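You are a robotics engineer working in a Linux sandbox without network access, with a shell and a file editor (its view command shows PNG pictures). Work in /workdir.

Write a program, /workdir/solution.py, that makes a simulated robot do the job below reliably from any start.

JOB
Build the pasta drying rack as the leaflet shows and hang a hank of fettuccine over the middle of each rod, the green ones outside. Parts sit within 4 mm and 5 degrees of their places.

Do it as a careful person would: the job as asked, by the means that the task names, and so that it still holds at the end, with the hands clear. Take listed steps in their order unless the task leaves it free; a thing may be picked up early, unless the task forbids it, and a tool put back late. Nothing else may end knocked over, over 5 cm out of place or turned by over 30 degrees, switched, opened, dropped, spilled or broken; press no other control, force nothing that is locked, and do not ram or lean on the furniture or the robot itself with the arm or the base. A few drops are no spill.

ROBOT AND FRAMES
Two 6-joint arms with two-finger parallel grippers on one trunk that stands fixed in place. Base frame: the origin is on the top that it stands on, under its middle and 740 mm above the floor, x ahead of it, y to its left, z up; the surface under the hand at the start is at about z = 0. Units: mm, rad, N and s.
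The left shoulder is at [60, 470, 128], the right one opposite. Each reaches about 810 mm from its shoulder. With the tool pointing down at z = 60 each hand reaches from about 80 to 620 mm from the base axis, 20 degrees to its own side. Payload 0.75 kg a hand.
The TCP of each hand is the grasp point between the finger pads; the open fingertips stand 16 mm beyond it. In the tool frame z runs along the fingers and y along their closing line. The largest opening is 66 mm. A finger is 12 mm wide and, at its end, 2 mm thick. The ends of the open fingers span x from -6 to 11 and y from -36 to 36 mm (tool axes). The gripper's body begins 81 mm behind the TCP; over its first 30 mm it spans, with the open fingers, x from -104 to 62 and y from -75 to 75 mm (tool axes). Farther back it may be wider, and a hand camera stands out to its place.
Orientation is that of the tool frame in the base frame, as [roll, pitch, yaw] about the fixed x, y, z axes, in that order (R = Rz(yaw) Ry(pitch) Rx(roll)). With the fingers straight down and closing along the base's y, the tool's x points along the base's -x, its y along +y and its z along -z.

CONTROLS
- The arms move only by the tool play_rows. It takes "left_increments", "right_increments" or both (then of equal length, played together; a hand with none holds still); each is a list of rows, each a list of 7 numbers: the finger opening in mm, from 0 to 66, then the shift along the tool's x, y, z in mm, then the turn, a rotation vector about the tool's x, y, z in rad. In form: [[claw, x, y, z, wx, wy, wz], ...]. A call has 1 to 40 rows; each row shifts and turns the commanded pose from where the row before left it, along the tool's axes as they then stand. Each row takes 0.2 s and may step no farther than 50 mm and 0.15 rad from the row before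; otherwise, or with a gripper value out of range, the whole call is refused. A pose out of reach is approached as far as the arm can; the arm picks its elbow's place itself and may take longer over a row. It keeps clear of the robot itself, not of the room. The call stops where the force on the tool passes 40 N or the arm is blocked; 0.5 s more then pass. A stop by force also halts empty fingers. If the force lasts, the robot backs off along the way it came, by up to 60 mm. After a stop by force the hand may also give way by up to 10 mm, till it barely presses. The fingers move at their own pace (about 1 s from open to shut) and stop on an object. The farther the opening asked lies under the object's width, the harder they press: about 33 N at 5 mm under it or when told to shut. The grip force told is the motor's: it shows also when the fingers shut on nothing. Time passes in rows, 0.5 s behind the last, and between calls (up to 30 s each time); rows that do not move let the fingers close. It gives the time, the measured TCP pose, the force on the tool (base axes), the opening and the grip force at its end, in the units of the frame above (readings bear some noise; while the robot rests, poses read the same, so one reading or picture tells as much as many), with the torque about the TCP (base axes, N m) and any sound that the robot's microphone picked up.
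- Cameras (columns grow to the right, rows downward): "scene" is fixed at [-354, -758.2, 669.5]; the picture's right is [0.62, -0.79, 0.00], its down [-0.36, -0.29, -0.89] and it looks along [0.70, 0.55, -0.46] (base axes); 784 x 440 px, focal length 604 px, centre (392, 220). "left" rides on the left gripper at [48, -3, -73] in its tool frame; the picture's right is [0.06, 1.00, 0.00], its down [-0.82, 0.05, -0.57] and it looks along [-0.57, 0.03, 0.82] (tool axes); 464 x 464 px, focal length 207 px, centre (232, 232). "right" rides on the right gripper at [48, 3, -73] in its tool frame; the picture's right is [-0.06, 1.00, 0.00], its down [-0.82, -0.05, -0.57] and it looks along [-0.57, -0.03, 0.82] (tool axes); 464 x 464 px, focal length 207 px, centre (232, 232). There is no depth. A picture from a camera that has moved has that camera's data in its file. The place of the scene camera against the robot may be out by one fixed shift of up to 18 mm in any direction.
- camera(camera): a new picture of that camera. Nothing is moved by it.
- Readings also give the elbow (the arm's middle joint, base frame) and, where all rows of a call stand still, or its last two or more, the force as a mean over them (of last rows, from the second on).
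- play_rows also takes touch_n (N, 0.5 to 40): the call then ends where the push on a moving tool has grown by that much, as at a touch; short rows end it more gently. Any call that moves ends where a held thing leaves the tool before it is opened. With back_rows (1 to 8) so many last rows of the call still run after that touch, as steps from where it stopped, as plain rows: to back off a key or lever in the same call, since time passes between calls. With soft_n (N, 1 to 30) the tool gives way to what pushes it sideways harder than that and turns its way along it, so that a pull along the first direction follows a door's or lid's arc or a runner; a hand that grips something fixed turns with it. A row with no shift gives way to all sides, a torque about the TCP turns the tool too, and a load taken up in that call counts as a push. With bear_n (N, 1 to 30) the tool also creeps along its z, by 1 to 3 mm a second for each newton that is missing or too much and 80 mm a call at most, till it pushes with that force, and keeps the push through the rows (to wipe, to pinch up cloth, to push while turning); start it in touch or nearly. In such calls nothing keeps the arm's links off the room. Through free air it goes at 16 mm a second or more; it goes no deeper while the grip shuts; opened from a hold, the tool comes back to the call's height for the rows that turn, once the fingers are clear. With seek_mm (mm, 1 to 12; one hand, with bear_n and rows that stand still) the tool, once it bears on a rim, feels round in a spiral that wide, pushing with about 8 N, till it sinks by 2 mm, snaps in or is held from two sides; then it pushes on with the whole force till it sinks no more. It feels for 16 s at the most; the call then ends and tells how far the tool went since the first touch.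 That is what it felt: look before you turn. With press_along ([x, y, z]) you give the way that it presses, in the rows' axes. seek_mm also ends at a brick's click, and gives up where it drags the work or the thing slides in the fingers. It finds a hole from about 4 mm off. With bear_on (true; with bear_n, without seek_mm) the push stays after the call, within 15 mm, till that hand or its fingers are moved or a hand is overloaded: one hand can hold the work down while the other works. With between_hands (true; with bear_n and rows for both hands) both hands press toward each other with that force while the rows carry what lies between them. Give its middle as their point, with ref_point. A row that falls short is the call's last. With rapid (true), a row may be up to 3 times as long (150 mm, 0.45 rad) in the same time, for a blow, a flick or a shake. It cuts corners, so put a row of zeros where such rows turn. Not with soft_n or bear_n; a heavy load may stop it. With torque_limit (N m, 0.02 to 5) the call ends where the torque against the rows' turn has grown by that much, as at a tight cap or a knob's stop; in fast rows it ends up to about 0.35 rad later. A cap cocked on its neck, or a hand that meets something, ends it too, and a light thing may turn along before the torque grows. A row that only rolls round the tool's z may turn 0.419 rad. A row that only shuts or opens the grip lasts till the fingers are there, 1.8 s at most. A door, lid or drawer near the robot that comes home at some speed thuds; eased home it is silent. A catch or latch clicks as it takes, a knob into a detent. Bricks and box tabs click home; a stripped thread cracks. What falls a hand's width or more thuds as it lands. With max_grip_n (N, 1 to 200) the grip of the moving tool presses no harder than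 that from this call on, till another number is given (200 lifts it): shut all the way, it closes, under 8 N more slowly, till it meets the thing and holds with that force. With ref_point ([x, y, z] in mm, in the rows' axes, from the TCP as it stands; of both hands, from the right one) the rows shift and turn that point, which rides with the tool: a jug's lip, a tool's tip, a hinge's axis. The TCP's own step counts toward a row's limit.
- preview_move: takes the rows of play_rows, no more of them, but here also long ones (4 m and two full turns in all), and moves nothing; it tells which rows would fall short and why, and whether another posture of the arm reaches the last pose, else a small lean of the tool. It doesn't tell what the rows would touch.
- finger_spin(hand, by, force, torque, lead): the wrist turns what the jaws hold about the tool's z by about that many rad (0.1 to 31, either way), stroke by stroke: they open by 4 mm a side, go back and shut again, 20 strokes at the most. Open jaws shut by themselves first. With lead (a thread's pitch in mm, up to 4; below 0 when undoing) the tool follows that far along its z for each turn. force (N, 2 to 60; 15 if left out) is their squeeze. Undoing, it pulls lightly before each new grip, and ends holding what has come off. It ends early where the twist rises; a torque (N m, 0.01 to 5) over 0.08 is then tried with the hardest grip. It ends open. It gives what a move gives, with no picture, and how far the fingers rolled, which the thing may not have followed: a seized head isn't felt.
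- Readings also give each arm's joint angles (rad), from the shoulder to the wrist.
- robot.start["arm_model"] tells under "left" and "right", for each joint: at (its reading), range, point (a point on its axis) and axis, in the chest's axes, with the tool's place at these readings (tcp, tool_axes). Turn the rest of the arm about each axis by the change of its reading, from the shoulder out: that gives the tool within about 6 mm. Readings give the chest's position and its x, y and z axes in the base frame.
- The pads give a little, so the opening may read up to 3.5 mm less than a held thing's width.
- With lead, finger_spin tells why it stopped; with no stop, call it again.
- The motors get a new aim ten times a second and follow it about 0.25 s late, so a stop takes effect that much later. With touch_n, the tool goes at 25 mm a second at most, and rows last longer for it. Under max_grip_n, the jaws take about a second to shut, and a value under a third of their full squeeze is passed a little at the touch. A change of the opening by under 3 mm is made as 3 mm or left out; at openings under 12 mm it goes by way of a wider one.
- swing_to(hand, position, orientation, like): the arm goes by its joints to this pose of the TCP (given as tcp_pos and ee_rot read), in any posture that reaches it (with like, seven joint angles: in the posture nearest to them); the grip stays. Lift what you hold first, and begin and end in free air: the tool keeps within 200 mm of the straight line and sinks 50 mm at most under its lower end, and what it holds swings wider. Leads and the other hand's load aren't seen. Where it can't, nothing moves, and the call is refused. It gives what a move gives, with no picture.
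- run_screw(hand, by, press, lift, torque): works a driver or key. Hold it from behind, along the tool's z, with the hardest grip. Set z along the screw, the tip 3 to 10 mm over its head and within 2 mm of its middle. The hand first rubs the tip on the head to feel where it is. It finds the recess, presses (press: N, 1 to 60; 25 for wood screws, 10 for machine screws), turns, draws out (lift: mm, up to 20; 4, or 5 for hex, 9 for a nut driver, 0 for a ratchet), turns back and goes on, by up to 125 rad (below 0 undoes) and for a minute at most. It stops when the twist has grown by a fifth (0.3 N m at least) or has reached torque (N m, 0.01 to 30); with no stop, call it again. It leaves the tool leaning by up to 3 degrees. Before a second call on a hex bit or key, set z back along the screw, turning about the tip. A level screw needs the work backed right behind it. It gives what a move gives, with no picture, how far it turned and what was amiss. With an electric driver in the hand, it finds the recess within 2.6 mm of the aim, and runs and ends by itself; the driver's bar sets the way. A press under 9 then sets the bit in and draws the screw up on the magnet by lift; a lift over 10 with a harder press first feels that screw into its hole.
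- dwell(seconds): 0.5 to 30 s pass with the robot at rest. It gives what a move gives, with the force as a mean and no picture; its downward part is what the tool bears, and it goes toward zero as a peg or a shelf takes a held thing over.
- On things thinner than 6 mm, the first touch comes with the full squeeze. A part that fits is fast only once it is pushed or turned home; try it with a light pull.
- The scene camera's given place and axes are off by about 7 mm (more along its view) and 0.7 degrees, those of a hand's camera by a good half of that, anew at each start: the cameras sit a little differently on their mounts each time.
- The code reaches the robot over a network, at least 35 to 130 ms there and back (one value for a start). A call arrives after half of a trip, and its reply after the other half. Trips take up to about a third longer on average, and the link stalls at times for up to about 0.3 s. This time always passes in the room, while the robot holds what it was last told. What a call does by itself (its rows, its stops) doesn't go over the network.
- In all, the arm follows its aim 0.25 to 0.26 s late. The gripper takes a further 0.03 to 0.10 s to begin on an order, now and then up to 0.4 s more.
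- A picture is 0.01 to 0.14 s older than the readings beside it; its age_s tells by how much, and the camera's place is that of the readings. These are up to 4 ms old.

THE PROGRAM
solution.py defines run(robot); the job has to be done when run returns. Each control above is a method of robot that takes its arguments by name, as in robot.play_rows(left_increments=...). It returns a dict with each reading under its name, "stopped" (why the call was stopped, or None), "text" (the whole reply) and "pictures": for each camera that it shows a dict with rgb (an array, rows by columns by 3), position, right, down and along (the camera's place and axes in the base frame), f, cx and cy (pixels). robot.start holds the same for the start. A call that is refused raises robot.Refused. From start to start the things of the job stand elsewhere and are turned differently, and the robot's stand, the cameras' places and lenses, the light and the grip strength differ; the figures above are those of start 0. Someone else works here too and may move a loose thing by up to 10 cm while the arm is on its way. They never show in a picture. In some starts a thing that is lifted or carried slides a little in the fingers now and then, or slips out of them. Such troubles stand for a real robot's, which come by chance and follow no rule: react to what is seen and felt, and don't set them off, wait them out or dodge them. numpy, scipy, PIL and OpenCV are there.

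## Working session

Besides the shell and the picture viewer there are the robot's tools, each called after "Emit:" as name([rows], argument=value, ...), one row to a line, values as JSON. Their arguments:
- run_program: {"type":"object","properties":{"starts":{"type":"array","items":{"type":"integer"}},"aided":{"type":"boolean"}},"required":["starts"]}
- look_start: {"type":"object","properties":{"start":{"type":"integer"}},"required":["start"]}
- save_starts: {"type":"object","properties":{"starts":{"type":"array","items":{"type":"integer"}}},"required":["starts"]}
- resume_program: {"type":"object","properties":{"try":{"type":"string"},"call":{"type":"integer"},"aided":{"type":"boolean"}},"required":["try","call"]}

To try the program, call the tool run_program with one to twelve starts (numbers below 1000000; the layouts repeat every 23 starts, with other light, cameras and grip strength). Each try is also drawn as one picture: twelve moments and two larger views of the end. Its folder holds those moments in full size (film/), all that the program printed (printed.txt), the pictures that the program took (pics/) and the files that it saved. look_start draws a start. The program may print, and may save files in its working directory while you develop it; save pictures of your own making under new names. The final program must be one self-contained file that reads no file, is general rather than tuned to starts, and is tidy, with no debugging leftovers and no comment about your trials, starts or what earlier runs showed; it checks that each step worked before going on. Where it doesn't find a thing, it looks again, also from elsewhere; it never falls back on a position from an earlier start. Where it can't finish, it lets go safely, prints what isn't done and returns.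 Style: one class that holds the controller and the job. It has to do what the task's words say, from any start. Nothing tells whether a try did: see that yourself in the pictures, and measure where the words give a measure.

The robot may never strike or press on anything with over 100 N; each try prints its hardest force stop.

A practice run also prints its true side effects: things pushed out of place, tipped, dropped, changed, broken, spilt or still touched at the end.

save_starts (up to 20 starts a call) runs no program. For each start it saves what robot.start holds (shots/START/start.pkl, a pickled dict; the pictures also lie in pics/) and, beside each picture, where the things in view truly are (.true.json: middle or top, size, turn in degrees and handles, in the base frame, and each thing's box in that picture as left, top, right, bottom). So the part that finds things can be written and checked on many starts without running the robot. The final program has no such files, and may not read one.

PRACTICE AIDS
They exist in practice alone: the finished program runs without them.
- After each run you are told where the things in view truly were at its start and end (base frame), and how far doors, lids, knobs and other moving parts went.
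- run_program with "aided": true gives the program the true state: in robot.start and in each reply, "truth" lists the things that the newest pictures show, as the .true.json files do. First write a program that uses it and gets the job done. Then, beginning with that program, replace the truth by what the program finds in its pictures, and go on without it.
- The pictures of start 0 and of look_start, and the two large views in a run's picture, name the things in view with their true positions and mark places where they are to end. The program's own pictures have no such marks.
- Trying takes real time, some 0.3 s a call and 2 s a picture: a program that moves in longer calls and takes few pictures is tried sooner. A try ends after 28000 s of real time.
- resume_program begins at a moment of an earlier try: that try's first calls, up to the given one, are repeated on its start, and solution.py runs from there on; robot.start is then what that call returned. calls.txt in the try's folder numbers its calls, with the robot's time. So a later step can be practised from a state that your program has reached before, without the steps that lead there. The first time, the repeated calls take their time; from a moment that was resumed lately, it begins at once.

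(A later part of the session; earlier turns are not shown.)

Emit:
run_program(starts=[157,158,159,160,161,162], aided=true)

```text
start 157: the program ran to its end; ended at 1030 s after 536 calls; force stops 0; side effects: none; picture: runs/034_start157/film.png
truly, at the start (base frame, mm): drying rack base middle [370.0, -98.0, 12.0], turned -98.0 degrees; rack post middle [417.0, 215.0, 101.0], turned -90.0 degrees; notched arm middle [325.0, -290.0, 17.0], turned -92.0 degrees; rack post middle [417.0, 120.0, 101.0], turned -90.0 degrees; notched arm middle [323.0, -350.0, 17.0], turned -92.0 degrees; drying rod middle [230.0, 195.0, 22.0], turned -90.0 degrees; spinach fettuccine hank middle [228.0, -434.0, 59.0], turned -92.0 degrees; drying rod middle [273.0, 195.0, 22.0], turned -90.0 degrees; egg fettuccine hank middle [289.0, -437.0, 59.0], turned -92.0 degrees; drying rod middle [316.0, 195.0, 22.0], turned -90.0 degrees; egg fettuccine hank middle [409.0, -442.0, 59.0], turned -92.0 degrees; drying rod middle [359.0, 195.0, 22.0], turned -90.0 degrees; spinach fettuccine hank middle [349.0, -439.0, 59.0], turned -92.0 degrees; rod tray middle [325.0, 195.0, 11.0], turned -90.0 degrees; pasta tray middle [321.0, -378.0, 12.0], turned -92.0 degrees; leaflet middle [615.0, -453.0, 133.0], turned -88.0 degrees
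truly, at the end (base frame, mm): drying rack base middle [370.0, -98.0, 12.0], turned -98.0 degrees; rack post middle [384.0, -4.0, 101.0], turned -98.0 degrees; notched arm middle [384.0, -4.0, 182.0], turned -98.0 degrees; rack post middle [357.0, -192.0, 101.0], turned -98.0 degrees; notched arm middle [357.0, -192.0, 182.0], turned 82.0 degrees; drying rod middle [340.0, -93.0, 189.0], turned -98.0 degrees; spinach fettuccine hank middle [291.0, -87.0, 143.0], turned 82.0 degrees; drying rod middle [291.0, -87.0, 189.0], turned 82.0 degrees; egg fettuccine hank middle [400.0, -101.0, 143.0], turned -98.0 degrees; drying rod middle [400.0, -102.0, 189.0], turned -98.0 degrees; egg fettuccine hank middle [340.0, -94.0, 143.0], turned -98.0 degrees; drying rod middle [450.0, -109.0, 189.0], turned 82.0 degrees; spinach fettuccine hank middle [450.0, -110.0, 143.0], turned -98.0 degrees; pasta tray middle [322.0, -378.0, 12.0], turned -92.0 degrees; rod tray middle [325.0, 195.0, 11.0], turned -90.0 degrees; leaflet middle [615.0, -453.0, 133.0], turned -88.0 degrees
plan [('tumble', 'bar'), ('rack', 'rod'), ('tumble', 'green hank')]
109 FAULT ('tumble', 'bar')
111 Trouble: the bar has left the right hand
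115 find bar
196 FAULT ('rack', 'rod')
  !! 197 play_rows None ['heard: thud']
198 Trouble: the rod has left the left hand
202 find rod
315 adjust rod
423 FAULT ('tumble', 'green hank')
425 Trouble: the green hank has left the right hand
429 find green hank
485 setdown green hank
The rack is built and the pasta hangs on it.
JUDGE ro1/0/0 ro0/0/0 ro0/0/0 ro1/0/0 ye1/0/0 ye0/0/0 ba1/0/0 ba0/0/0 po1/0/0 po0/0/0 gr0/0/0 gr1/0/0

start 158: the program ran to its end; ended at 866 s after 494 calls; force stops 0; side effects: none; picture: runs/034_start158/film.png
truly, at the start (base frame, mm): drying rack base middle [293.0, -132.0, 12.0], turned 17.0 degrees; rack post middle [417.0, 165.0, 101.0], turned -90.0 degrees; notched arm middle [339.0, -337.0, 17.0], turned -94.0 degrees; rack post middle [417.0, 70.0, 101.0], turned -90.0 degrees; notched arm middle [335.0, -397.0, 17.0], turned -94.0 degrees; drying rod middle [230.0, 145.0, 22.0], turned -90.0 degrees; spinach fettuccine hank middle [239.0, -478.0, 59.0], turned -94.0 degrees; drying rod middle [273.0, 145.0, 22.0], turned -90.0 degrees; egg fettuccine hank middle [298.0, -483.0, 59.0], turned -94.0 degrees; drying rod middle [316.0, 145.0, 22.0], turned -90.0 degrees; egg fettuccine hank middle [418.0, -491.0, 59.0], turned -94.0 degrees; drying rod middle [359.0, 145.0, 22.0], turned -90.0 degrees; spinach fettuccine hank middle [358.0, -487.0, 59.0], turned -94.0 degrees; pasta tray middle [333.0, -425.0, 12.0], turned -94.0 degrees; rod tray middle [325.0, 145.0, 11.0], turned -90.0 degrees; leaflet middle [613.0, -468.0, 133.0], turned -89.0 degrees
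truly, at the end (base frame, mm): drying rack base middle [293.0, -132.0, 12.0], turned 17.0 degrees; rack post middle [384.0, -104.0, 101.0], turned -73.0 degrees; notched arm middle [384.0, -104.0, 182.0], turned 18.0 degrees; rack post middle [202.0, -159.0, 101.0], turned -73.0 degrees; notched arm middle [202.0, -159.0, 182.0], turned 17.0 degrees; drying rod middle [300.0, -160.0, 189.0], turned -163.0 degrees; spinach fettuccine hank middle [269.0, -55.0, 143.0], turned 17.0 degrees; drying rod middle [283.0, -103.0, 189.0], turned -163.0 degrees; egg fettuccine hank middle [284.0, -102.0, 143.0], turned 17.0 degrees; drying rod middle [269.0, -55.0, 189.0], turned 17.0 degrees; egg fettuccine hank middle [301.0, -160.0, 143.0], turned 17.0 degrees; drying rod middle [317.0, -207.0, 189.0], turned -163.0 degrees; spinach fettuccine hank middle [317.0, -207.0, 143.0], turned 17.0 degrees; pasta tray middle [333.0, -425.0, 12.0], turned -94.0 degrees; leaflet middle [613.0, -468.0, 133.0], turned -89.0 degrees; rod tray middle [325.0, 145.0, 11.0], turned -90.0 degrees
plan [('tumble', 'post'), ('rack', 'rod'), ('tumble', 'green hank')]
48 FAULT ('tumble', 'post')
175 FAULT ('rack', 'rod')
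177 Trouble: the rod has left the left hand
181 find rod
376 FAULT ('tumble', 'green hank')
378 Trouble: the green hank has left the right hand
382 find green hank
463 adjust yellow hank
The rack is built and the pasta hangs on it.
JUDGE ro2/0/0 ro1/0/0 ro1/0/0 ro2/0/0 ye1/0/0 ye1/0/0 ba0/1/0 ba1/0/0 po0/0/0 po1/0/0 gr1/0/0 gr2/0/1

start 159: the program ran to its end; ended at 1028 s after 568 calls; force stops 0; side effects: none; picture: runs/034_start159/film.png
truly, at the start (base frame, mm): drying rack base middle [309.0, -86.0, 12.0], turned -1.0 degrees; rack post middle [420.0, 270.0, 101.0], turned -91.0 degrees; notched arm middle [334.0, -229.0, 17.0], turned -95.0 degrees; rack post middle [418.0, 175.0, 101.0], turned -91.0 degrees; notched arm middle [329.0, -289.0, 17.0], turned -95.0 degrees; drying rod middle [233.0, 253.0, 22.0], turned -91.0 degrees; spinach fettuccine hank middle [233.0, -370.0, 59.0], turned -95.0 degrees; drying rod middle [276.0, 253.0, 22.0], turned -91.0 degrees; egg fettuccine hank middle [292.0, -375.0, 59.0], turned -95.0 degrees; drying rod middle [319.0, 252.0, 22.0], turned -91.0 degrees; egg fettuccine hank middle [412.0, -384.0, 59.0], turned -95.0 degrees; drying rod middle [362.0, 251.0, 22.0], turned -91.0 degrees; spinach fettuccine hank middle [352.0, -379.0, 59.0], turned -95.0 degrees; rod tray middle [328.0, 251.0, 11.0], turned -91.0 degrees; pasta tray middle [327.0, -317.0, 12.0], turned -95.0 degrees; leaflet middle [610.0, -380.0, 133.0], turned -90.0 degrees
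truly, at the end (base frame, mm): drying rack base middle [309.0, -87.0, 12.0], turned -1.0 degrees; rack post middle [404.0, -89.0, 101.0], turned -91.0 degrees; notched arm middle [404.0, -89.0, 182.0], turned -1.0 degrees; rack post middle [215.0, -85.0, 101.0], turned -91.0 degrees; notched arm middle [215.0, -85.0, 182.0], turned -1.0 degrees; drying rod middle [308.0, -117.0, 189.0], turned 179.0 degrees; spinach fettuccine hank middle [309.0, -166.0, 143.0], turned 179.0 degrees; drying rod middle [308.0, -57.0, 189.0], turned 179.0 degrees; egg fettuccine hank middle [308.0, -117.0, 143.0], turned 179.0 degrees; drying rod middle [310.0, -7.0, 189.0], turned -1.0 degrees; egg fettuccine hank middle [308.0, -57.0, 143.0], turned -1.0 degrees; drying rod middle [308.0, -166.0, 189.0], turned 179.0 degrees; spinach fettuccine hank middle [312.0, -7.0, 143.0], turned 179.0 degrees; pasta tray middle [327.0, -317.0, 12.0], turned -95.0 degrees; rod tray middle [329.0, 251.0, 11.0], turned -91.0 degrees; leaflet middle [610.0, -380.0, 133.0], turned -90.0 degrees
plan [('tumble', 'bar'), ('tumble', 'yellow hank')]
106 FAULT ('tumble', 'bar')
108 Trouble: the bar has left the right hand
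112 find bar
151 find bar
172 setdown bar
334 adjust rod
364 adjust rod
402 FAULT ('tumble', 'yellow hank')
466 adjust rod
The rack is built and the pasta hangs on it.
JUDGE ro0/0/0 ro2/0/0 ro0/0/0 ro1/0/0 ye0/0/0 ye2/0/0 ba0/0/0 ba1/0/0 po0/0/0 po1/0/0 gr2/0/0 gr2/0/0

start 160: the program ran to its end; ended at 827 s after 506 calls; force stops 0; side effects: none; picture: runs/034_start160/film.png
truly, at the start (base frame, mm): drying rack base middle [249.0, -69.0, 12.0], turned -13.0 degrees; rack post middle [429.0, 271.0, 101.0], turned -88.0 degrees; notched arm middle [336.0, -261.0, 17.0], turned -95.0 degrees; rack post middle [433.0, 176.0, 101.0], turned -88.0 degrees; notched arm middle [331.0, -321.0, 17.0], turned -95.0 degrees; drying rod middle [243.0, 244.0, 22.0], turned -88.0 degrees; spinach fettuccine hank middle [233.0, -400.0, 59.0], turned -95.0 degrees; drying rod middle [286.0, 245.0, 22.0], turned -88.0 degrees; egg fettuccine hank middle [293.0, -405.0, 59.0], turned -95.0 degrees; drying rod middle [329.0, 247.0, 22.0], turned -88.0 degrees; egg fettuccine hank middle [412.0, -416.0, 59.0], turned -95.0 degrees; drying rod middle [372.0, 249.0, 22.0], turned -88.0 degrees; spinach fettuccine hank middle [353.0, -411.0, 59.0], turned -95.0 degrees; pasta tray middle [328.0, -348.0, 12.0], turned -95.0 degrees; leaflet middle [612.0, -373.0, 133.0], turned -91.0 degrees; rod tray middle [338.0, 248.0, 11.0], turned -88.0 degrees
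truly, at the end (base frame, mm): drying rack base middle [249.0, -69.0, 12.0], turned -13.0 degrees; rack post middle [342.0, -91.0, 101.0], turned -103.0 degrees; notched arm middle [157.0, -47.0, 182.0], turned -13.0 degrees; rack post middle [157.0, -47.0, 101.0], turned -103.0 degrees; notched arm middle [342.0, -91.0, 182.0], turned -13.0 degrees; drying rod middle [254.0, -40.0, 189.0], turned 167.0 degrees; spinach fettuccine hank middle [231.0, -147.0, 143.0], turned 167.0 degrees; drying rod middle [232.0, -147.0, 189.0], turned 167.0 degrees; egg fettuccine hank middle [256.0, -40.0, 143.0], turned 167.0 degrees; drying rod middle [267.0, 9.0, 189.0], turned 167.0 degrees; egg fettuccine hank middle [241.0, -98.0, 143.0], turned -13.0 degrees; drying rod middle [241.0, -98.0, 189.0], turned 167.0 degrees; spinach fettuccine hank middle [268.0, 9.0, 143.0], turned -13.0 degrees; pasta tray middle [328.0, -348.0, 12.0], turned -95.0 degrees; rod tray middle [337.0, 248.0, 11.0], turned -88.0 degrees; leaflet middle [612.0, -373.0, 133.0], turned -91.0 degrees
plan [('tumble', 'post'), ('rack', 'rod'), ('tumble', 'green hank')]
45 FAULT ('tumble', 'post')
163 FAULT ('rack', 'rod')
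  !! 164 play_rows None ['heard: thud']
165 Trouble: the rod has left the left hand
169 find rod
365 adjust yellow hank
405 FAULT ('tumble', 'green hank')
472 adjust yellow hank
The rack is built and the pasta hangs on it.
JUDGE ro2/0/0 ro1/0/0 ro0/0/0 ro1/0/0 ye0/0/0 ye1/0/0 ba1/0/0 ba1/0/0 po1/0/0 po1/0/0 gr0/0/0 gr1/0/0

start 161: the program ran to its end; ended at 1220 s after 667 calls; force stops 0; side effects: none; picture: runs/034_start161/film.png
truly, at the start (base frame, mm): drying rack base middle [363.0, -72.0, 12.0], turned 164.0 degrees; rack post middle [425.0, 217.0, 101.0], turned -91.0 degrees; notched arm middle [333.0, -289.0, 17.0], turned -95.0 degrees; rack post middle [424.0, 122.0, 101.0], turned -91.0 degrees; notched arm middle [327.0, -349.0, 17.0], turned -95.0 degrees; drying rod middle [238.0, 199.0, 22.0], turned -91.0 degrees; spinach fettuccine hank middle [229.0, -428.0, 59.0], turned -95.0 degrees; drying rod middle [281.0, 198.0, 22.0], turned -91.0 degrees; egg fettuccine hank middle [289.0, -434.0, 59.0], turned -95.0 degrees; drying rod middle [324.0, 198.0, 22.0], turned -91.0 degrees; egg fettuccine hank middle [408.0, -445.0, 59.0], turned -95.0 degrees; drying rod middle [367.0, 197.0, 22.0], turned -91.0 degrees; spinach fettuccine hank middle [349.0, -439.0, 59.0], turned -95.0 degrees; rod tray middle [333.0, 198.0, 11.0], turned -91.0 degrees; pasta tray middle [324.0, -377.0, 12.0], turned -95.0 degrees; leaflet middle [616.0, -462.0, 133.0], turned -89.0 degrees
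truly, at the end (base frame, mm): drying rack base middle [363.0, -72.0, 12.0], turned 164.0 degrees; rack post middle [272.0, -46.0, 101.0], turned -106.0 degrees; notched arm middle [272.0, -46.0, 182.0], turned 163.0 degrees; rack post middle [455.0, -98.0, 101.0], turned 164.0 degrees; notched arm middle [455.0, -98.0, 182.0], turned -17.0 degrees; drying rod middle [388.0, 4.0, 189.0], turned -16.0 degrees; spinach fettuccine hank middle [387.0, 5.0, 143.0], turned -16.0 degrees; drying rod middle [374.0, -44.0, 189.0], turned -16.0 degrees; egg fettuccine hank middle [355.0, -101.0, 143.0], turned 164.0 degrees; drying rod middle [340.0, -148.0, 189.0], turned -16.0 degrees; egg fettuccine hank middle [373.0, -44.0, 143.0], turned 164.0 degrees; drying rod middle [356.0, -101.0, 189.0], turned 164.0 degrees; spinach fettuccine hank middle [341.0, -148.0, 143.0], turned -16.0 degrees; pasta tray middle [311.0, -407.0, 12.0], turned -97.0 degrees; leaflet middle [620.0, -462.0, 133.0], turned -89.0 degrees; rod tray middle [332.0, 198.0, 11.0], turned -91.0 degrees
plan [('tumble', 'bar'), ('rack', 'rod'), ('tumble', 'green hank')]
119 FAULT ('tumble', 'bar')
121 Trouble: the bar has left the right hand
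125 find bar
206 FAULT ('rack', 'rod')
  !! 207 play_rows None ['heard: thud']
208 Trouble: the rod has left the left hand
212 find rod
277 find rod
  !! 297 play_rows stopped in row 6 (left hand): the held thing left the tool; the commanded pose is now the measured one []
297 Trouble: the left arm was stopped: stopped in row 6 (left hand): the held thing left the tool; the commanded pose is now the measured one
301 find rod
479 FAULT ('tumble', 'green hank')
483 Trouble: the green hank has shifted in the fingers
486 setdown green hank
488 Trouble: the green hank has shifted in the fingers
491 setdown green hank
493 Trouble: the green hank has shifted in the fingers
496 setdown green hank
506 Trouble: the green hank is not where it was
507 find green hank
528 setdown green hank
609 adjust yellow hank
636 adjust yellow hank
The rack is built and the pasta hangs on it.
JUDGE ro3/0/0 ro3/0/0 ro1/0/0 ro1/0/0 ye0/0/0 ye2/0/0 ba0/1/0 ba1/1/0 po0/0/0 po1/0/0 gr2/0/0 gr1/0/0

start 162: the program ran to its end; ended at 881 s after 500 calls; force stops 0; side effects: none; picture: runs/034_start162/film.png
truly, at the start (base frame, mm): drying rack base middle [291.0, -3.0, 12.0], turned 173.0 degrees; rack post middle [417.0, 265.0, 101.0], turned -90.0 degrees; notched arm middle [323.0, -228.0, 17.0], turned -88.0 degrees; rack post middle [417.0, 170.0, 101.0], turned -90.0 degrees; notched arm middle [325.0, -288.0, 17.0], turned -88.0 degrees; drying rod middle [212.0, 241.0, 20.0], turned -101.0 degrees; spinach fettuccine hank middle [238.0, -379.0, 59.0], turned -88.0 degrees; drying rod middle [273.0, 245.0, 22.0], turned -90.0 degrees; egg fettuccine hank middle [298.0, -377.0, 59.0], turned -88.0 degrees; drying rod middle [316.0, 245.0, 22.0], turned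 -90.0 degrees; egg fettuccine hank middle [418.0, -373.0, 59.0], turned -88.0 degrees; drying rod middle [359.0, 245.0, 22.0], turned -90.0 degrees; spinach fettuccine hank middle [358.0, -375.0, 59.0], turned -88.0 degrees; rod tray middle [325.0, 245.0, 11.0], turned -90.0 degrees; pasta tray middle [326.0, -316.0, 12.0], turned -88.0 degrees; leaflet middle [612.0, -410.0, 133.0], turned -92.0 degrees
truly, at the end (base frame, mm): drying rack base middle [291.0, -3.0, 12.0], turned 173.0 degrees; rack post middle [386.0, -15.0, 101.0], turned -98.0 degrees; notched arm middle [386.0, -15.0, 182.0], turned 172.0 degrees; rack post middle [197.0, 10.0, 101.0], turned -98.0 degrees; notched arm middle [197.0, 9.0, 182.0], turned -8.0 degrees; drying rod middle [297.0, 27.0, 189.0], turned -7.0 degrees; spinach fettuccine hank middle [280.0, -82.0, 143.0], turned -7.0 degrees; drying rod middle [280.0, -82.0, 189.0], turned -7.0 degrees; egg fettuccine hank middle [287.0, -33.0, 143.0], turned 173.0 degrees; drying rod middle [287.0, -33.0, 189.0], turned 173.0 degrees; egg fettuccine hank middle [297.0, 27.0, 143.0], turned -7.0 degrees; drying rod middle [303.0, 76.0, 189.0], turned 173.0 degrees; spinach fettuccine hank middle [301.0, 77.0, 143.0], turned -7.0 degrees; pasta tray middle [326.0, -316.0, 12.0], turned -88.0 degrees; rod tray middle [325.0, 245.0, 11.0], turned -90.0 degrees; leaflet middle [612.0, -410.0, 133.0], turned -92.0 degrees
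plan [('tumble', 'bar'), ('tumble', 'yellow hank')]
100 Trouble: the bar is not where it was
102 find bar
124 FAULT ('tumble', 'bar')
126 Trouble: the bar has left the right hand
130 find bar
150 setdown bar
330 FAULT ('tumble', 'yellow hank')
466 adjust yellow hank
The rack is built and the pasta hangs on it.
JUDGE ro2/0/0 ro1/0/0 ro0/0/0 ro2/0/0 ye0/0/0 ye2/0/0 ba1/1/0 ba1/1/0 po1/1/0 po1/1/0 gr1/0/0 gr1/0/0
```

```bash
cd /workdir && ls && wc -l src/*.py && cat build.sh final.sh && cat src/a_geom.py
```

```text
__pycache__
bench.py
build.sh
cal0.pkl
cal0.py
cal1.pkl
cal1.py
cal2.py
col.pkl
col.py
col2.py
col3.pkl
col3.py
col4.py
counter
crop.py
dev.py
dev_021.py
ds.py
ds0.pkl
ds1.pkl
ds2.py
dsf.pkl
e1.py
e2.py
e3.py
e4.py
e5.py
e6.py
ed.py
endst.py
exp_full021.py
exp_job.py
exp_post.py
ext.py
final.sh
fing.pkl
fing.py
fr.py
fr2.py
gb.py
gb2.py
hk.py
jd.py
kin.py
kin0.py
lay.py
lay2.py
log2.txt
mo.py
mont.py
mv.py
mv2.py
mv3.py
o1.txt
o2.txt
p1.txt
p120.pkl
p2.txt
pics
plan0.py
rack.py
raw.py
rb.pkl
rb.py
rb.sh
reach.py
replay.py
rf.py
rh.py
rp.py
rp2.py
rpw
runs
rv.py
s1.py
s2.py
s3.py
s4.py
s5.py
s6.py
s7.py
s8.py
shape.py
shots
sim0.py
sl.py
snap.py
solution.py
solution_028.py
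solution_dev.py
src
src_021
src_027
src_030
src_031
src_032
src_033
st.py
start0
summ.py
t.py
t2.py
tb.pkl
tb.py
v
vis0.py
vw.py
   251 src/a_geom.py
   241 src/b_arm.py
   160 src/c_vision.py
   313 src/c_xsearch.py
   503 src/d_core.py
   176 src/e_find.py
   196 src/f_plan.py
   359 src/g_job.py
  2199 total
cd /workdir && cat src/*.py > rack.py; python3 -c "import rack"
cd /workdir && sh build.sh && { cat rack.py; printf '\n\ndef run(robot):\n    RackBuilder(robot).run()\n'; } > solution.py && python3 -c "import solution"
"""Builds the pasta drying rack and hangs the fettuccine on it.

The hand cameras do all the measuring: edge models of the parts are fitted to each
picture, and one Kalman filter holds the parts' poses together with the errors of the
arms and of the camera mounts. Units are mm and rad; poses are 4 x 4 matrices, and small
motions are twists (shift, turn).
"""
from itertools import islice, product, takewhile
from types import SimpleNamespace as Record

import cv2
import numpy as np
from scipy.spatial.transform import Rotation

X, Y, Z = np.eye(3)
DEG = np.pi / 180
norm = np.linalg.norm


# ---------------------------------------------------------------- rigid motions

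def rot_x(a):
    c, s = np.cos(a), np.sin(a)
    return np.array([[1, 0, 0], [0, c, -s], [0, s, c]])


def rot_y(a):
    c, s = np.cos(a), np.sin(a)
    return np.array([[c, 0, s], [0, 1, 0], [-s, 0, c]])


def rot_z(a):
    c, s = np.cos(a), np.sin(a)
    return np.array([[c, -s, 0], [s, c, 0], [0, 0, 1]])


def pose(R=np.eye(3), p=(0, 0, 0)):
    T = np.eye(4)
    T[:3, :3], T[:3, 3] = R, p
    return T


def shift(p):
    return pose(p=p)


def inverse(T):
    return pose(T[:3, :3].T, -T[:3, :3].T @ T[:3, 3])


def apply(T, points):
    return points @ T[:3, :3].T + T[:3, 3]


def motion(twist):
    return pose(Rotation.from_rotvec(twist[3:]).as_matrix(), twist[:3])


def twist_between(A, B):
    D = inverse(A) @ B
    return np.r_[D[:3, 3], Rotation.from_matrix(D[:3, :3]).as_rotvec()]


def adjoint(T):
    R = T[:3, :3]
    return np.block([[R, np.cross(T[:3, 3], R.T).T], [np.zeros((3, 3)), R]])


def unit(v):
    return v / np.maximum(norm(v, axis=-1, keepdims=True), 1e-9)


def level_pose(p, along):
    """The pose at p whose x runs along the given way and whose y is level."""
    x = unit(along)
    y = unit(np.cross(Z, x))
    return pose(np.c_[x, y, np.cross(x, y)], p)


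def tilt_of(T):
    return np.arccos(np.clip(T[2, 2], -1, 1))


def spread(T, level, height, tilt, yaw):
    """Covariance, in the axes of pose T, of deviations given in the base's axes."""
    R = np.kron(np.eye(2), T[:3, :3])
    return R.T @ np.diag(np.square([level, level, height, tilt * DEG, tilt * DEG, yaw * DEG])) @ R


# ---------------------------------------------------------------- part models

def box(x, y, z):
    return np.sort(np.array([x, y, z], float), axis=1).T


def creases(boxes):
    """The edges of a union of axis-parallel boxes."""
    grid = [np.unique(boxes[:, :, a]) for a in range(3)]
    cells = np.stack(np.meshgrid(*[(g[1:] + g[:-1]) / 2 for g in grid], indexing="ij"), -1)[..., None, :]
    full = np.pad(((cells > boxes[:, 0]) & (cells < boxes[:, 1])).all(-1).any(-1), 1).astype(int)
    edges = []
    for a in range(3):
        b, c = (a + 1) % 3, (a + 2) % 3
        f = full.transpose(a, b, c)
        crease = (f[:, 1:, 1:] + f[:, 1:, :-1] + f[:, :-1, 1:] + f[:, :-1, :-1]) % 2
        change = np.diff(crease, axis=0)
        for j, k in zip(*np.nonzero(crease.any(0))):
            for ends in zip(np.flatnonzero(change[:, j, k] > 0), np.flatnonzero(change[:, j, k] < 0)):
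                edge = np.zeros((2, 3))
                edge[:, a], edge[:, b], edge[:, c] = grid[a][list(ends)], grid[b][j], grid[c][k]
                edges.append(edge)
    return np.array(edges)


def prism(profile, x0, x1, caps=(-X, X), smooth=True):
    """Edges of a (y, z) profile drawn out along x, as (ends, face normals, smooth)."""
    step = np.diff(profile, axis=0)
    normals = unit(np.c_[np.zeros(len(step)), step[:, 1], -step[:, 0]])
    edges = []
    for i, normal in enumerate(normals):
        if i or np.allclose(profile[0], profile[-1]):
            edges.append(([[x0, *profile[i]], [x1, *profile[i]]], [normals[i - 1], normal], smooth))
        for x, face in zip((x0, x1), caps):
            edges.append(([[x, *profile[i]], [x, *profile[i + 1]]], [normal, face], False))
    return edges


def circle(radius, start=0.0, end=360.0, sides=16):
    angles = np.linspace(start, end, sides + 1) * DEG
    return radius * np.c_[np.cos(angles), np.sin(angles)]


def model(boxes, edges=None, convex=True):
    """A shape: boxes that fill it, and the edges that a camera may see of it."""
    boxes = np.array(boxes)
    if edges is None:
        edges, convex = [(edge, [Z, -Z], False) for edge in creases(boxes)], False
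    ends, normals, smooth = (np.array(column) for column in zip(*edges))
    return Record(boxes=boxes, ends=ends.astype(float), normals=normals, smooth=smooth, convex=convex,
                  radius=norm(np.abs(boxes).max((0, 1))), girth=np.median(np.ptp(boxes, axis=(0, 1))))


POST_X = 95.0
NOTCH_Y = (-80.0, -30.0, 30.0, 80.0)
HANK_ARCH = 46.0
BOARD = np.array([box((-125, 125), (-75, 75), (-12, 12))])


def base_model(hole=11.3):
    z, y = (-12, 12), (-hole, hole)
    boxes = [box((-POST_X + hole, POST_X - hole), (-75, 75), z), box((-125, 125), (-75, 75), (-12, -8))]
    for s in (1, -1):
        boxes += [box((-125, 125), (s * hole, s * 75), z), box((s * (POST_X + hole), s * 125), (-75, 75), z)]
    return model(boxes)


def square(half, z):
    """The rim of a square hole in a level face."""
    return [([(out + along) * half + Z * z, (out - along) * half + Z * z], [Z * np.sign(z)] * 2, False)
            for out, along in ((X, Y), (-X, Y), (Y, X), (-Y, X))]


def post_model(tenon=6.9, shoulder=69.0, half=10.95):
    return model([box((-half, half), (-half, half), (-97, shoulder)), box((-tenon, tenon), (-tenon, tenon), (60, 97))])


def bar_model(hole=7.35, notch=6.35, depth=11.9, lip=2.1, flare=2.0, inner=30.1, outer=80.3, side=11.9, low=-12.6, end=98.0):
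    floor, top = 13 - depth, []
    boxes = [box((-side, side), (s * hole, s * end), (low, floor)) for s in (1, -1)]
    boxes += [box((s * hole, s * side), (-hole, hole), (low, 13)) for s in (1, -1)]
    for y in (outer, inner, -inner, -outer):
        wall = np.array([(notch + flare, 13), (notch, 13 - lip), (notch, floor)])
        top += [*(wall + [y, 0]), *(wall[::-1] * [-1, 1] + [y, 0])]
    for s in (1, -1):
        for inset, z in ((notch, 13 - lip), (notch + flare, 13)):
            spans = (hole, inner - inset), (inner + inset, outer - inset), (outer + inset, end)
            boxes += [box((-side, side), (s * y0, s * y1), (floor, z)) for y0, y1 in spans]
    profile = np.array([(end, low), (end, 13), *top, (-end, 13), (-end, low), (end, low)])
    edges = prism(profile, -side, side, smooth=False) + square(hole, 13) + square(hole, low)
    return model(boxes, edges, convex=False)


def rod_model(shaft=6.0, neck=111.0, knob=9.0, end=118.8):
    edges = prism(circle(shaft, sides=32), -neck, neck, caps=())
    boxes = [box((-neck, neck), (-6, 6), (-6, 6))]
    for s in (1, -1):
        edges += prism(circle(knob, sides=12), s * neck, s * end, caps=(0 * X, s * X))
        boxes.append(box((s * neck, s * 121), (-9, 9), (-9, 9)))
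    return model(boxes, edges)


def hank_model(bend=9.1, half=24.7):
    leg = np.array([(13.0, -49), (9.6, 17)])
    profile = np.vstack([leg, circle(bend, 4, 176, 6) + [0, 55 - bend], leg[::-1] * [-1, 1]])
    boxes = [box((-25, 25), (-w, w), z) for w, z in ((10, (10, 55)), (12, (-25, 10)), (14, (-55, -25)))]
    return model(boxes, prism(profile, -half, half))


def tray_model(length, width, top, fittings, rim=9.0, foot=2.5, corner=16.0):
    """A tray is fitted by its outline alone: the rim's far sides and the foot's near ones."""
    x, y = length / 2, width / 2
    edges = []
    for out, along, reach, span in ((X, Y, x, y), (-X, Y, x, y), (Y, X, y, x), (-Y, X, y, x)):
        side = np.outer((-1, 1), along * (span - corner))
        face = unit(out * rim - Z * foot)
        edges.append((side + out * reach + Z * (rim - top / 2), [face, Z], True))
        edges.append((side + out * (reach - foot) - Z * top / 2, [face, -Z], True))
    boxes = [box((-x, x), (-y, y), (0, 4))] + fittings
    for s in (1, -1):
        boxes += [box((s * (x - 6), s * x), (-y, y), (0, rim)), box((-x, x), (s * (y - 6), s * y), (0, rim))]
    return model(np.array(boxes) - Z * top / 2, edges)


ROD_TRAY_FITTINGS = ([box((x - 5, x + 5), (-115, 54), (4, 16)) for x in (-95, 95)]
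                     + [box((x - 17, x + 17), (75, 109), (4, 22)) for x in (-20, 75)])
PASTA_TRAY_FITTINGS = [box((42, 78), (y - 9, y + 9), (4, 24)) for y in (-90, -30, 30, 90)]
MODELS = {"base": base_model(), "post": post_model(), "bar": bar_model(), "rod": rod_model(),
          "yellow hank": hank_model(), "green hank": hank_model(),
          "rod tray": tray_model(270, 250, 22, ROD_TRAY_FITTINGS),
          "pasta tray": tray_model(250, 250, 24, PASTA_TRAY_FITTINGS),
          "leaflet": model([box((-210, 210), (-0.5, 0.5), (-153, 153))])}
MODEL_ERRORS = {"yellow hank": (0.5, 0.006), "green hank": (0.5, 0.006), "rod tray": (1.5, 0.012),
                "pasta tray": (1.5, 0.012), "leaflet": (4.0, 0.03)}

# The places that a tray's fittings have for the parts, in the tray's axes.
KITS = {"rod tray": [("rod", (0, y, 11)) for y in (-95, -52, -9, 34)] + [("post", (x, 92, 90)) for x in (-20, 75)],
        "pasta tray": [("bar", (x, 0, 5)) for x in (-88, -28)] + [("green hank", (60, y, 47)) for y in (-90, 30)]
                      + [("yellow hank", (60, y, 47)) for y in (-30, 90)]}


def fence(x, y, height):
    """A solid that keeps the arms out of a part of the room."""
    return np.array([box(x, y, (-100, height))]), np.eye(4)


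WALLS = [fence((700, 900), (-900, 900), 900), fence((-900, 900), (635, 900), 900)]


def hidden(boxes, eye, points):
    """Which of the points one of the boxes hides from the eye."""
    ray = points - eye
    ray = np.where(np.abs(ray) < 1e-9, 1e-9, ray)[:, None]
    t0, t1 = (boxes[:, 0] + 0.05 - eye) / ray, (boxes[:, 1] - 0.05 - eye) / ray
    enter, leave = np.minimum(t0, t1).max(-1), np.maximum(t0, t1).min(-1)
    return ((enter < leave) & (leave > 0) & (enter < 1)).any(1)


def distance(boxes, points):
    """Signed distance of each point from the nearest of the boxes."""
    d = np.maximum(boxes[:, 0] - points[:, None], points[:, None] - boxes[:, 1])
    return (norm(np.maximum(d, 0), axis=-1) + np.minimum(d.max(-1), 0)).min(1)
```

```bash
cd /workdir && cat src/b_arm.py
```

```text
# ---------------------------------------------------------------- the arms

UPPER_ARM = np.array([59.55, 0, 300])
FOREARM, HAND = 300.0, 199.72
JOINT_AXES = (Z, Y, Y, Z, Y, Z)
JOINT_TURNS = (rot_z, rot_y, rot_y, rot_z, rot_y, rot_z)
JOINT_LOW = np.array([-1.29, -1.5, 0.45, -2.9, 0.3, -2.9])
JOINT_HIGH = np.array([1.29, 1.17, 2.85, 2.9, 2.0, 2.9])


def chain(shoulder, q):
    """The tool's pose, the joints' axes and places, and the links' orientations."""
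    R, p = np.eye(3), shoulder
    axes, places, links = [], [], []
    for turn, axis, angle, link in zip(JOINT_TURNS, JOINT_AXES, q, (0 * Z, UPPER_ARM, 0 * Z, FOREARM * Z, 0 * Z, HAND * Z)):
        axes.append(R @ axis)
        places.append(p)
        R = R @ turn(angle)
        p = p + R @ link
        links.append(R)
    return pose(R, p), np.array(axes), np.array(places), links


def forward(shoulder, q):
    return chain(shoulder, q)[0]


def joint_twists(shoulder, q):
    _, axes, places, _ = chain(shoulder, q)
    return np.vstack([np.cross(places, axes).T, axes.T])


def tool_twists(shoulder, q):
    return adjoint(inverse(forward(shoulder, q))) @ joint_twists(shoulder, q)


def gravity_torques(shoulder, q):
    """Roughly the torque (N m) that the arm's own weight puts on each joint."""
    T, axes, places, _ = chain(shoulder, q)
    weights = ((2, 8.0, (places[1] + places[2]) / 2), (4, 9.0, (places[2] + places[4]) / 2),
               (6, 8.0, (places[4] + T[:3, 3]) / 2))
    return sum((np.arange(6) < joints) * -force * np.cross(axes, at - places)[:, 2]
               for joints, force, at in weights) / 1000


def solve(shoulder, T, overrun=0.0):
    """Joint angles (elbow up, wrist bent down) for a tool pose, or None if out of reach.
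    A joint that would pass its end by less than `overrun` stays at that end."""
    wrist = T[:3, 3] - HAND * T[:3, 2] - shoulder
    upper, lean = norm(UPPER_ARM), np.arctan2(UPPER_ARM[0], UPPER_ARM[2])
    cosine = (wrist @ wrist - upper ** 2 - FOREARM ** 2) / (2 * upper * FOREARM)
    if abs(cosine) > 1:
        return None
    bend, waist = np.arccos(cosine), np.arctan2(wrist[1], wrist[0])
    lift = (np.arctan2(norm(wrist[:2]), wrist[2]) - lean
            - np.arctan2(FOREARM * np.sin(bend), upper + FOREARM * cosine))
    W = (rot_z(waist) @ rot_y(lift + bend + lean)).T @ T[:3, :3]
    q = np.array([waist, lift, bend + lean, np.arctan2(W[1, 2], W[0, 2]),
                  np.arccos(np.clip(W[2, 2], -1, 1)), np.arctan2(W[2, 1], -W[2, 0])])
    within = np.clip(q, JOINT_LOW, JOINT_HIGH)
    return within if np.abs(q - within).max() <= overrun else None


def strain(q):
    """Zero in an easy posture; grows near full stretch, a straight wrist and the joints' ends."""
    room = np.minimum(q - JOINT_LOW, JOINT_HIGH - q) / [0.1, 0.2, 0.45, 0.5, 0.55, 0.4]
    return np.square(np.maximum(1 - room, 0)).sum()


def beads(a, b, radius, end_radius=None):
    """Balls (x, y, z, radius) strung from a to b."""
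    a, b = np.r_[a, radius], np.r_[b, end_radius or radius]
    return np.linspace(a, b, int(norm(b[:3] - a[:3]) / (0.55 * (a[3] + b[3]))) + 2)


def finger_balls():
    rows = []
    for z, x0, x1, gap, radius in ((14.7, -3.5, 5, 0, 1.3), (11, -4, 5, 0.4, 1.8), (6, -5, 5, 0.9, 2.7),
                                   (0, -6, 5, 1.5, 3.8), (-8, -7.5, 6, 2.3, 5.4), (-18, -9, 7.5, 3.3, 7.4),
                                   (-31, -11, 11, 4.6, 10), (-47, -15, 17, 6, 12), (-66, -10, 11, 7, 12)):
        rows.append(beads((x0, gap + radius, z), (x1, gap + radius, z), radius))
    return np.vstack(rows)


FINGER_BALLS = finger_balls()
BODY_BALLS = np.vstack([beads((x, -63, -90), (x, 63, -90), 13) for x in (-5, 8)]
                       + [beads((25, 0, -86), (51, 0, -83), 8, 13)]
                       + [beads((-40, y, -122), (-86, y, -120), 21) for y in (-8, 8)]
                       + [beads((0, y, -125), (0, y, -200), 30) for y in (-8, 8)])
TRUNK_BALLS = beads((0, 0, 10), (-25, 0, 170), 62, 45)


def gripper_balls(opening):
    finger = FINGER_BALLS + [0, opening / 2, 0, 0]
    return np.vstack([finger, finger * [1, -1, 1, 1], BODY_BALLS])


def moved(T, balls):
    return np.c_[apply(T, balls[:, :3]), balls[:, 3]]


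def link_balls(shoulder, q):
    _, _, places, links = chain(shoulder, q)
    knee = shoulder + links[1][:, 2] * UPPER_ARM[2]
    return np.vstack([beads(shoulder, knee, 38), beads(knee, places[2], 48), beads(places[2], places[4], 40)])


def foot_balls(shoulder):
    plate = [[*(shoulder[:2] + at), 0, 25] for at in circle(85.0, sides=20)]
    return np.vstack([beads(shoulder * [1, 1, 0.2], shoulder, 68, 60), plate])


def part_balls(shape):
    """Small balls along the edges of a shape's boxes, for the clearance of a carried part."""
    corners = [np.meshgrid(*[np.linspace(lo + 1, hi - 1, int((hi - lo) / 11) + 2) for lo, hi in b.T]) for b in shape.boxes]
    points = np.vstack([np.stack(c, -1).reshape(-1, 3) for c in corners])
    points = points[np.unique(np.rint(points / 7), axis=0, return_index=True)[1]]
    return np.c_[points, np.ones(len(points))]


def gap_between(balls, others):
    d = np.square(balls[:, :3]).sum(1)[:, None] + np.square(others[:, :3]).sum(1) - 2 * balls[:, :3] @ others[:, :3].T
    return (np.sqrt(np.maximum(d, 0)) - balls[:, 3:] - others[:, 3]).min()


def gap_to_solids(balls, solids, far=60.0):
    """The least gap between the balls and the (boxes, pose) solids, up to `far`."""
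    gap = far
    for boxes, T in solids:
        local = (balls[:, :3] - T[:3, 3]) @ T[:3, :3]
        outside = np.maximum(boxes[:, 0].min(0) - local, local - boxes[:, 1].max(0)).max(1) - balls[:, 3]
        near = outside < gap
        if near.any():
            gap = min(gap, (distance(boxes, local[near]) - balls[near, 3]).min())
    return gap


# ---------------------------------------------------------------- grasps

def grasp(point, turn, lean, flip, width, spare, cost, depth=8.0, roll=0.0, drop=0.0, makeshift=False):
    """A grasp in the part's axes. The tool comes from above, turned about the part's z and
    leaning about its closing line; `point` lies `depth` beyond the TCP, between the fingertips."""
    R = rot_x(roll * DEG) @ rot_z(turn * DEG) @ rot_y((180 - lean) * DEG) @ rot_z(flip * np.pi)
    return Record(tool=pose(R, point) @ shift(-depth * Z), width=width, opening=min(width + spare, 66.0),
                  depth=depth, cost=cost, drop=drop, least=1.0, makeshift=makeshift)


def list_grasps(kind):
    ways = [(lean, flip) for lean in (0, 15, 30, 45, 60, 75, 90) for flip in (0, 1)]
    found = []
    if kind == "post":
        for lean, flip in ways:
            for z in {0: (55,), 15: (55,), 30: (45, 30), 45: (30, 5), 60: (20, -15), 75: (10, -20), 90: (10, -20)}[lean]:
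                found += [grasp(z * Z, turn, lean, flip, 22, 20, abs(lean - 45) / 60 + 0.3 * flip + z / 100, 7)
                          for turn in (0, 90, 180, 270)]
            found += [grasp(10 * Z, turn, lean, flip, 22, 14, 2.5 + 0.3 * flip, 11) for turn in (0, 90, 180, 270) if lean > 30]
    elif kind == "bar":
        for lean, flip in ways[:10]:
            found += [grasp(3 * Z, turn, lean, flip, 24, 16, lean / 60 + 0.3 * flip) for turn in (90, 270)]
            found += [grasp(10 * Z, turn, lean, flip, 47, 7, 0.8 + lean / 60 + 0.3 * flip, 10) for turn in (0, 180)]
    elif kind == "rod":
        for lean, flip in ways[:10]:
            found += [grasp(0 * Z, turn, lean, flip, 12, 16, (lean + abs(roll)) / 60 + 0.3 * flip, 6, roll)
                      for turn in (0, 180) for roll in (-30, -15, 0, 15, 30)]
            found += [grasp(x * X, turn, lean, flip, 12, 16, 12 + lean / 60 + 0.3 * flip, 6) for turn in (0, 180) for x in (-54, 54)]
            found += [grasp(0 * Z, turn, lean, flip, 12, 12, 2.5 + lean / 60 + 0.3 * flip, 11) for turn in (0, 180)]
    else:
        for lean, flip in ways:
            found += [grasp(z * Z, turn, lean, flip, 22, 14, abs(lean - 15) / 90 + 0.3 * flip + (z - 30) / 15)
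                      for turn in (0, 180) for z in (30, 40)]
            found += [grasp(51 * Z, turn, lean, flip, 50, 16, 5 + lean / 90 + 0.3 * flip, 10, drop=9.5)
                      for turn in (90, 270)]
    return found


def list_makeshifts(kind):
    """Grasps that serve only to move a part that lies awkwardly: anywhere along it and from all sides."""
    along, stations, sides = {"post": (Z, (-60, 0, 50), [(0, 0, 22), (90, 0, 22)]),
                              "bar": (Y, (-55, 55), [(90, 0, 24), (0, 90, 26)]),
                              "rod": (X, (-100, -54, 0, 54, 100), [(0, roll, 12) for roll in (-15, 0, 15)]),
                              "hank": (Z, (-30, 0, 35), [(90, 0, 50)])}[kind.split()[-1]]
    found = []
    for at, (turn, roll, width), lean, flip in product(stations, sides, range(0, 360, 15), (0, 1)):
        slant = abs(along @ rot_x(roll * DEG) @ rot_z(turn * DEG) @ rot_y(-lean * DEG) @ Z)
        if slant < 0.9:
            cost = 2 * abs(slant - 0.6) + abs(at) / 50 + 0.3 * flip
            found.append(grasp(at * along, turn, lean, flip, width, 12, cost, 11 + 3 * (slant > 0.6), roll, makeshift=True))
    return found


def twins(kind):
    """The turns that map a part onto itself."""
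    turns = [rot_z(a * DEG) for a in range(0, 360, {"post": 90, "pasta tray": 90, "leaflet": 360}.get(kind, 180))]
    if kind == "rod":
        turns = [R @ rot_x(a * DEG) for R in turns for a in range(-60, 61, 15)]
    return [pose(R) for R in turns]


def turn_between(kind, A, B):
    """The angle between two poses of a part; a rod's roll does not count."""
    return np.arccos(min(abs(A[:3, 0] @ B[:3, 0]), 1)) if kind == "rod" else norm(twist_between(A, B)[3:])


def is_clear(kind, grip):
    """Whether the open hand can reach that grasp without touching the part itself."""
    return all(gap_to_solids(moved(grip.tool @ shift(-back * Z), gripper_balls(grip.opening)),
                             [(MODELS[kind].boxes, np.eye(4))]) > 1 for back in (0, 20))


GRASPS = {kind: [grip for grip in list_grasps(kind) + list_makeshifts(kind) if is_clear(kind, grip)]
          for kind in ("post", "bar", "rod", "yellow hank", "green hank")}
BACK_OFF, LIFT = 50.0, 40.0


def fitting(tips, pivot, depth, rise, play, end, slack, grip=200, swings=((0, 0),)):
    """How a part goes into its seat. It is clear of it at height `rise`; its `tips` enter at `depth`, if
    within `play` of the opening; it is let go at height `end`, and may then shift and turn about its `pivot`
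    by `slack` (mm and degrees). A hank may come in swung about its rod, by so many degrees at first and at last."""
    return Record(tips=np.array(tips, float), pivot=pivot * Z, depth=depth, rise=rise, play=play, end=end,
                  slack=np.diag(np.square(np.multiply(slack, [1, 1, 1, DEG, DEG, DEG]))), grip=grip, swings=np.array(swings) * DEG)


HANK_SWINGS = [(0, 0)] + [(s * first, s * last) for s in (1, -1) for first, last in ((18, 0), (35, 0), (35, 10))]
HANK_FIT = fitting([-55 * Z], HANK_ARCH, 108, 120, 3.0, 1.5, (2.2, 2.0, 1.0, 1.5, 0.6, 1.5), 5, HANK_SWINGS)
FITS = {"post": fitting([-97 * Z], -97, 20, 48, 0.5, -2.5, (0.3, 0.3, 0.3, 1.0, 0.8, 1)),
        "bar": fitting([-13 * Z], -13, 28, 52, 0.8, -2.5, (2.0, 2.6, 0.6, 1.5, 1.2, 1.8)),
        "rod": fitting([95 * X, -95 * X], 0, 12, 36, 1.6, 0, (2.0, 2.4, 1.5, 1, 1, 1)),
        "yellow hank": HANK_FIT, "green hank": HANK_FIT}


def choices_of(stances):
    """The different (hand, grip) pairs of the stances."""
    return list({(s.hand.name, id(s.grip)): (s.hand, s.grip) for s in stances}.values())


def over(kind, seated, height, swing):
    """A part's pose on its way in, at that height over its seated pose."""
    angle = np.interp(height, (5, FITS[kind].rise), swing[::-1])
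    return seated @ pose(rot_x(angle), HANK_ARCH * Z) @ shift((height - HANK_ARCH) * Z)
```

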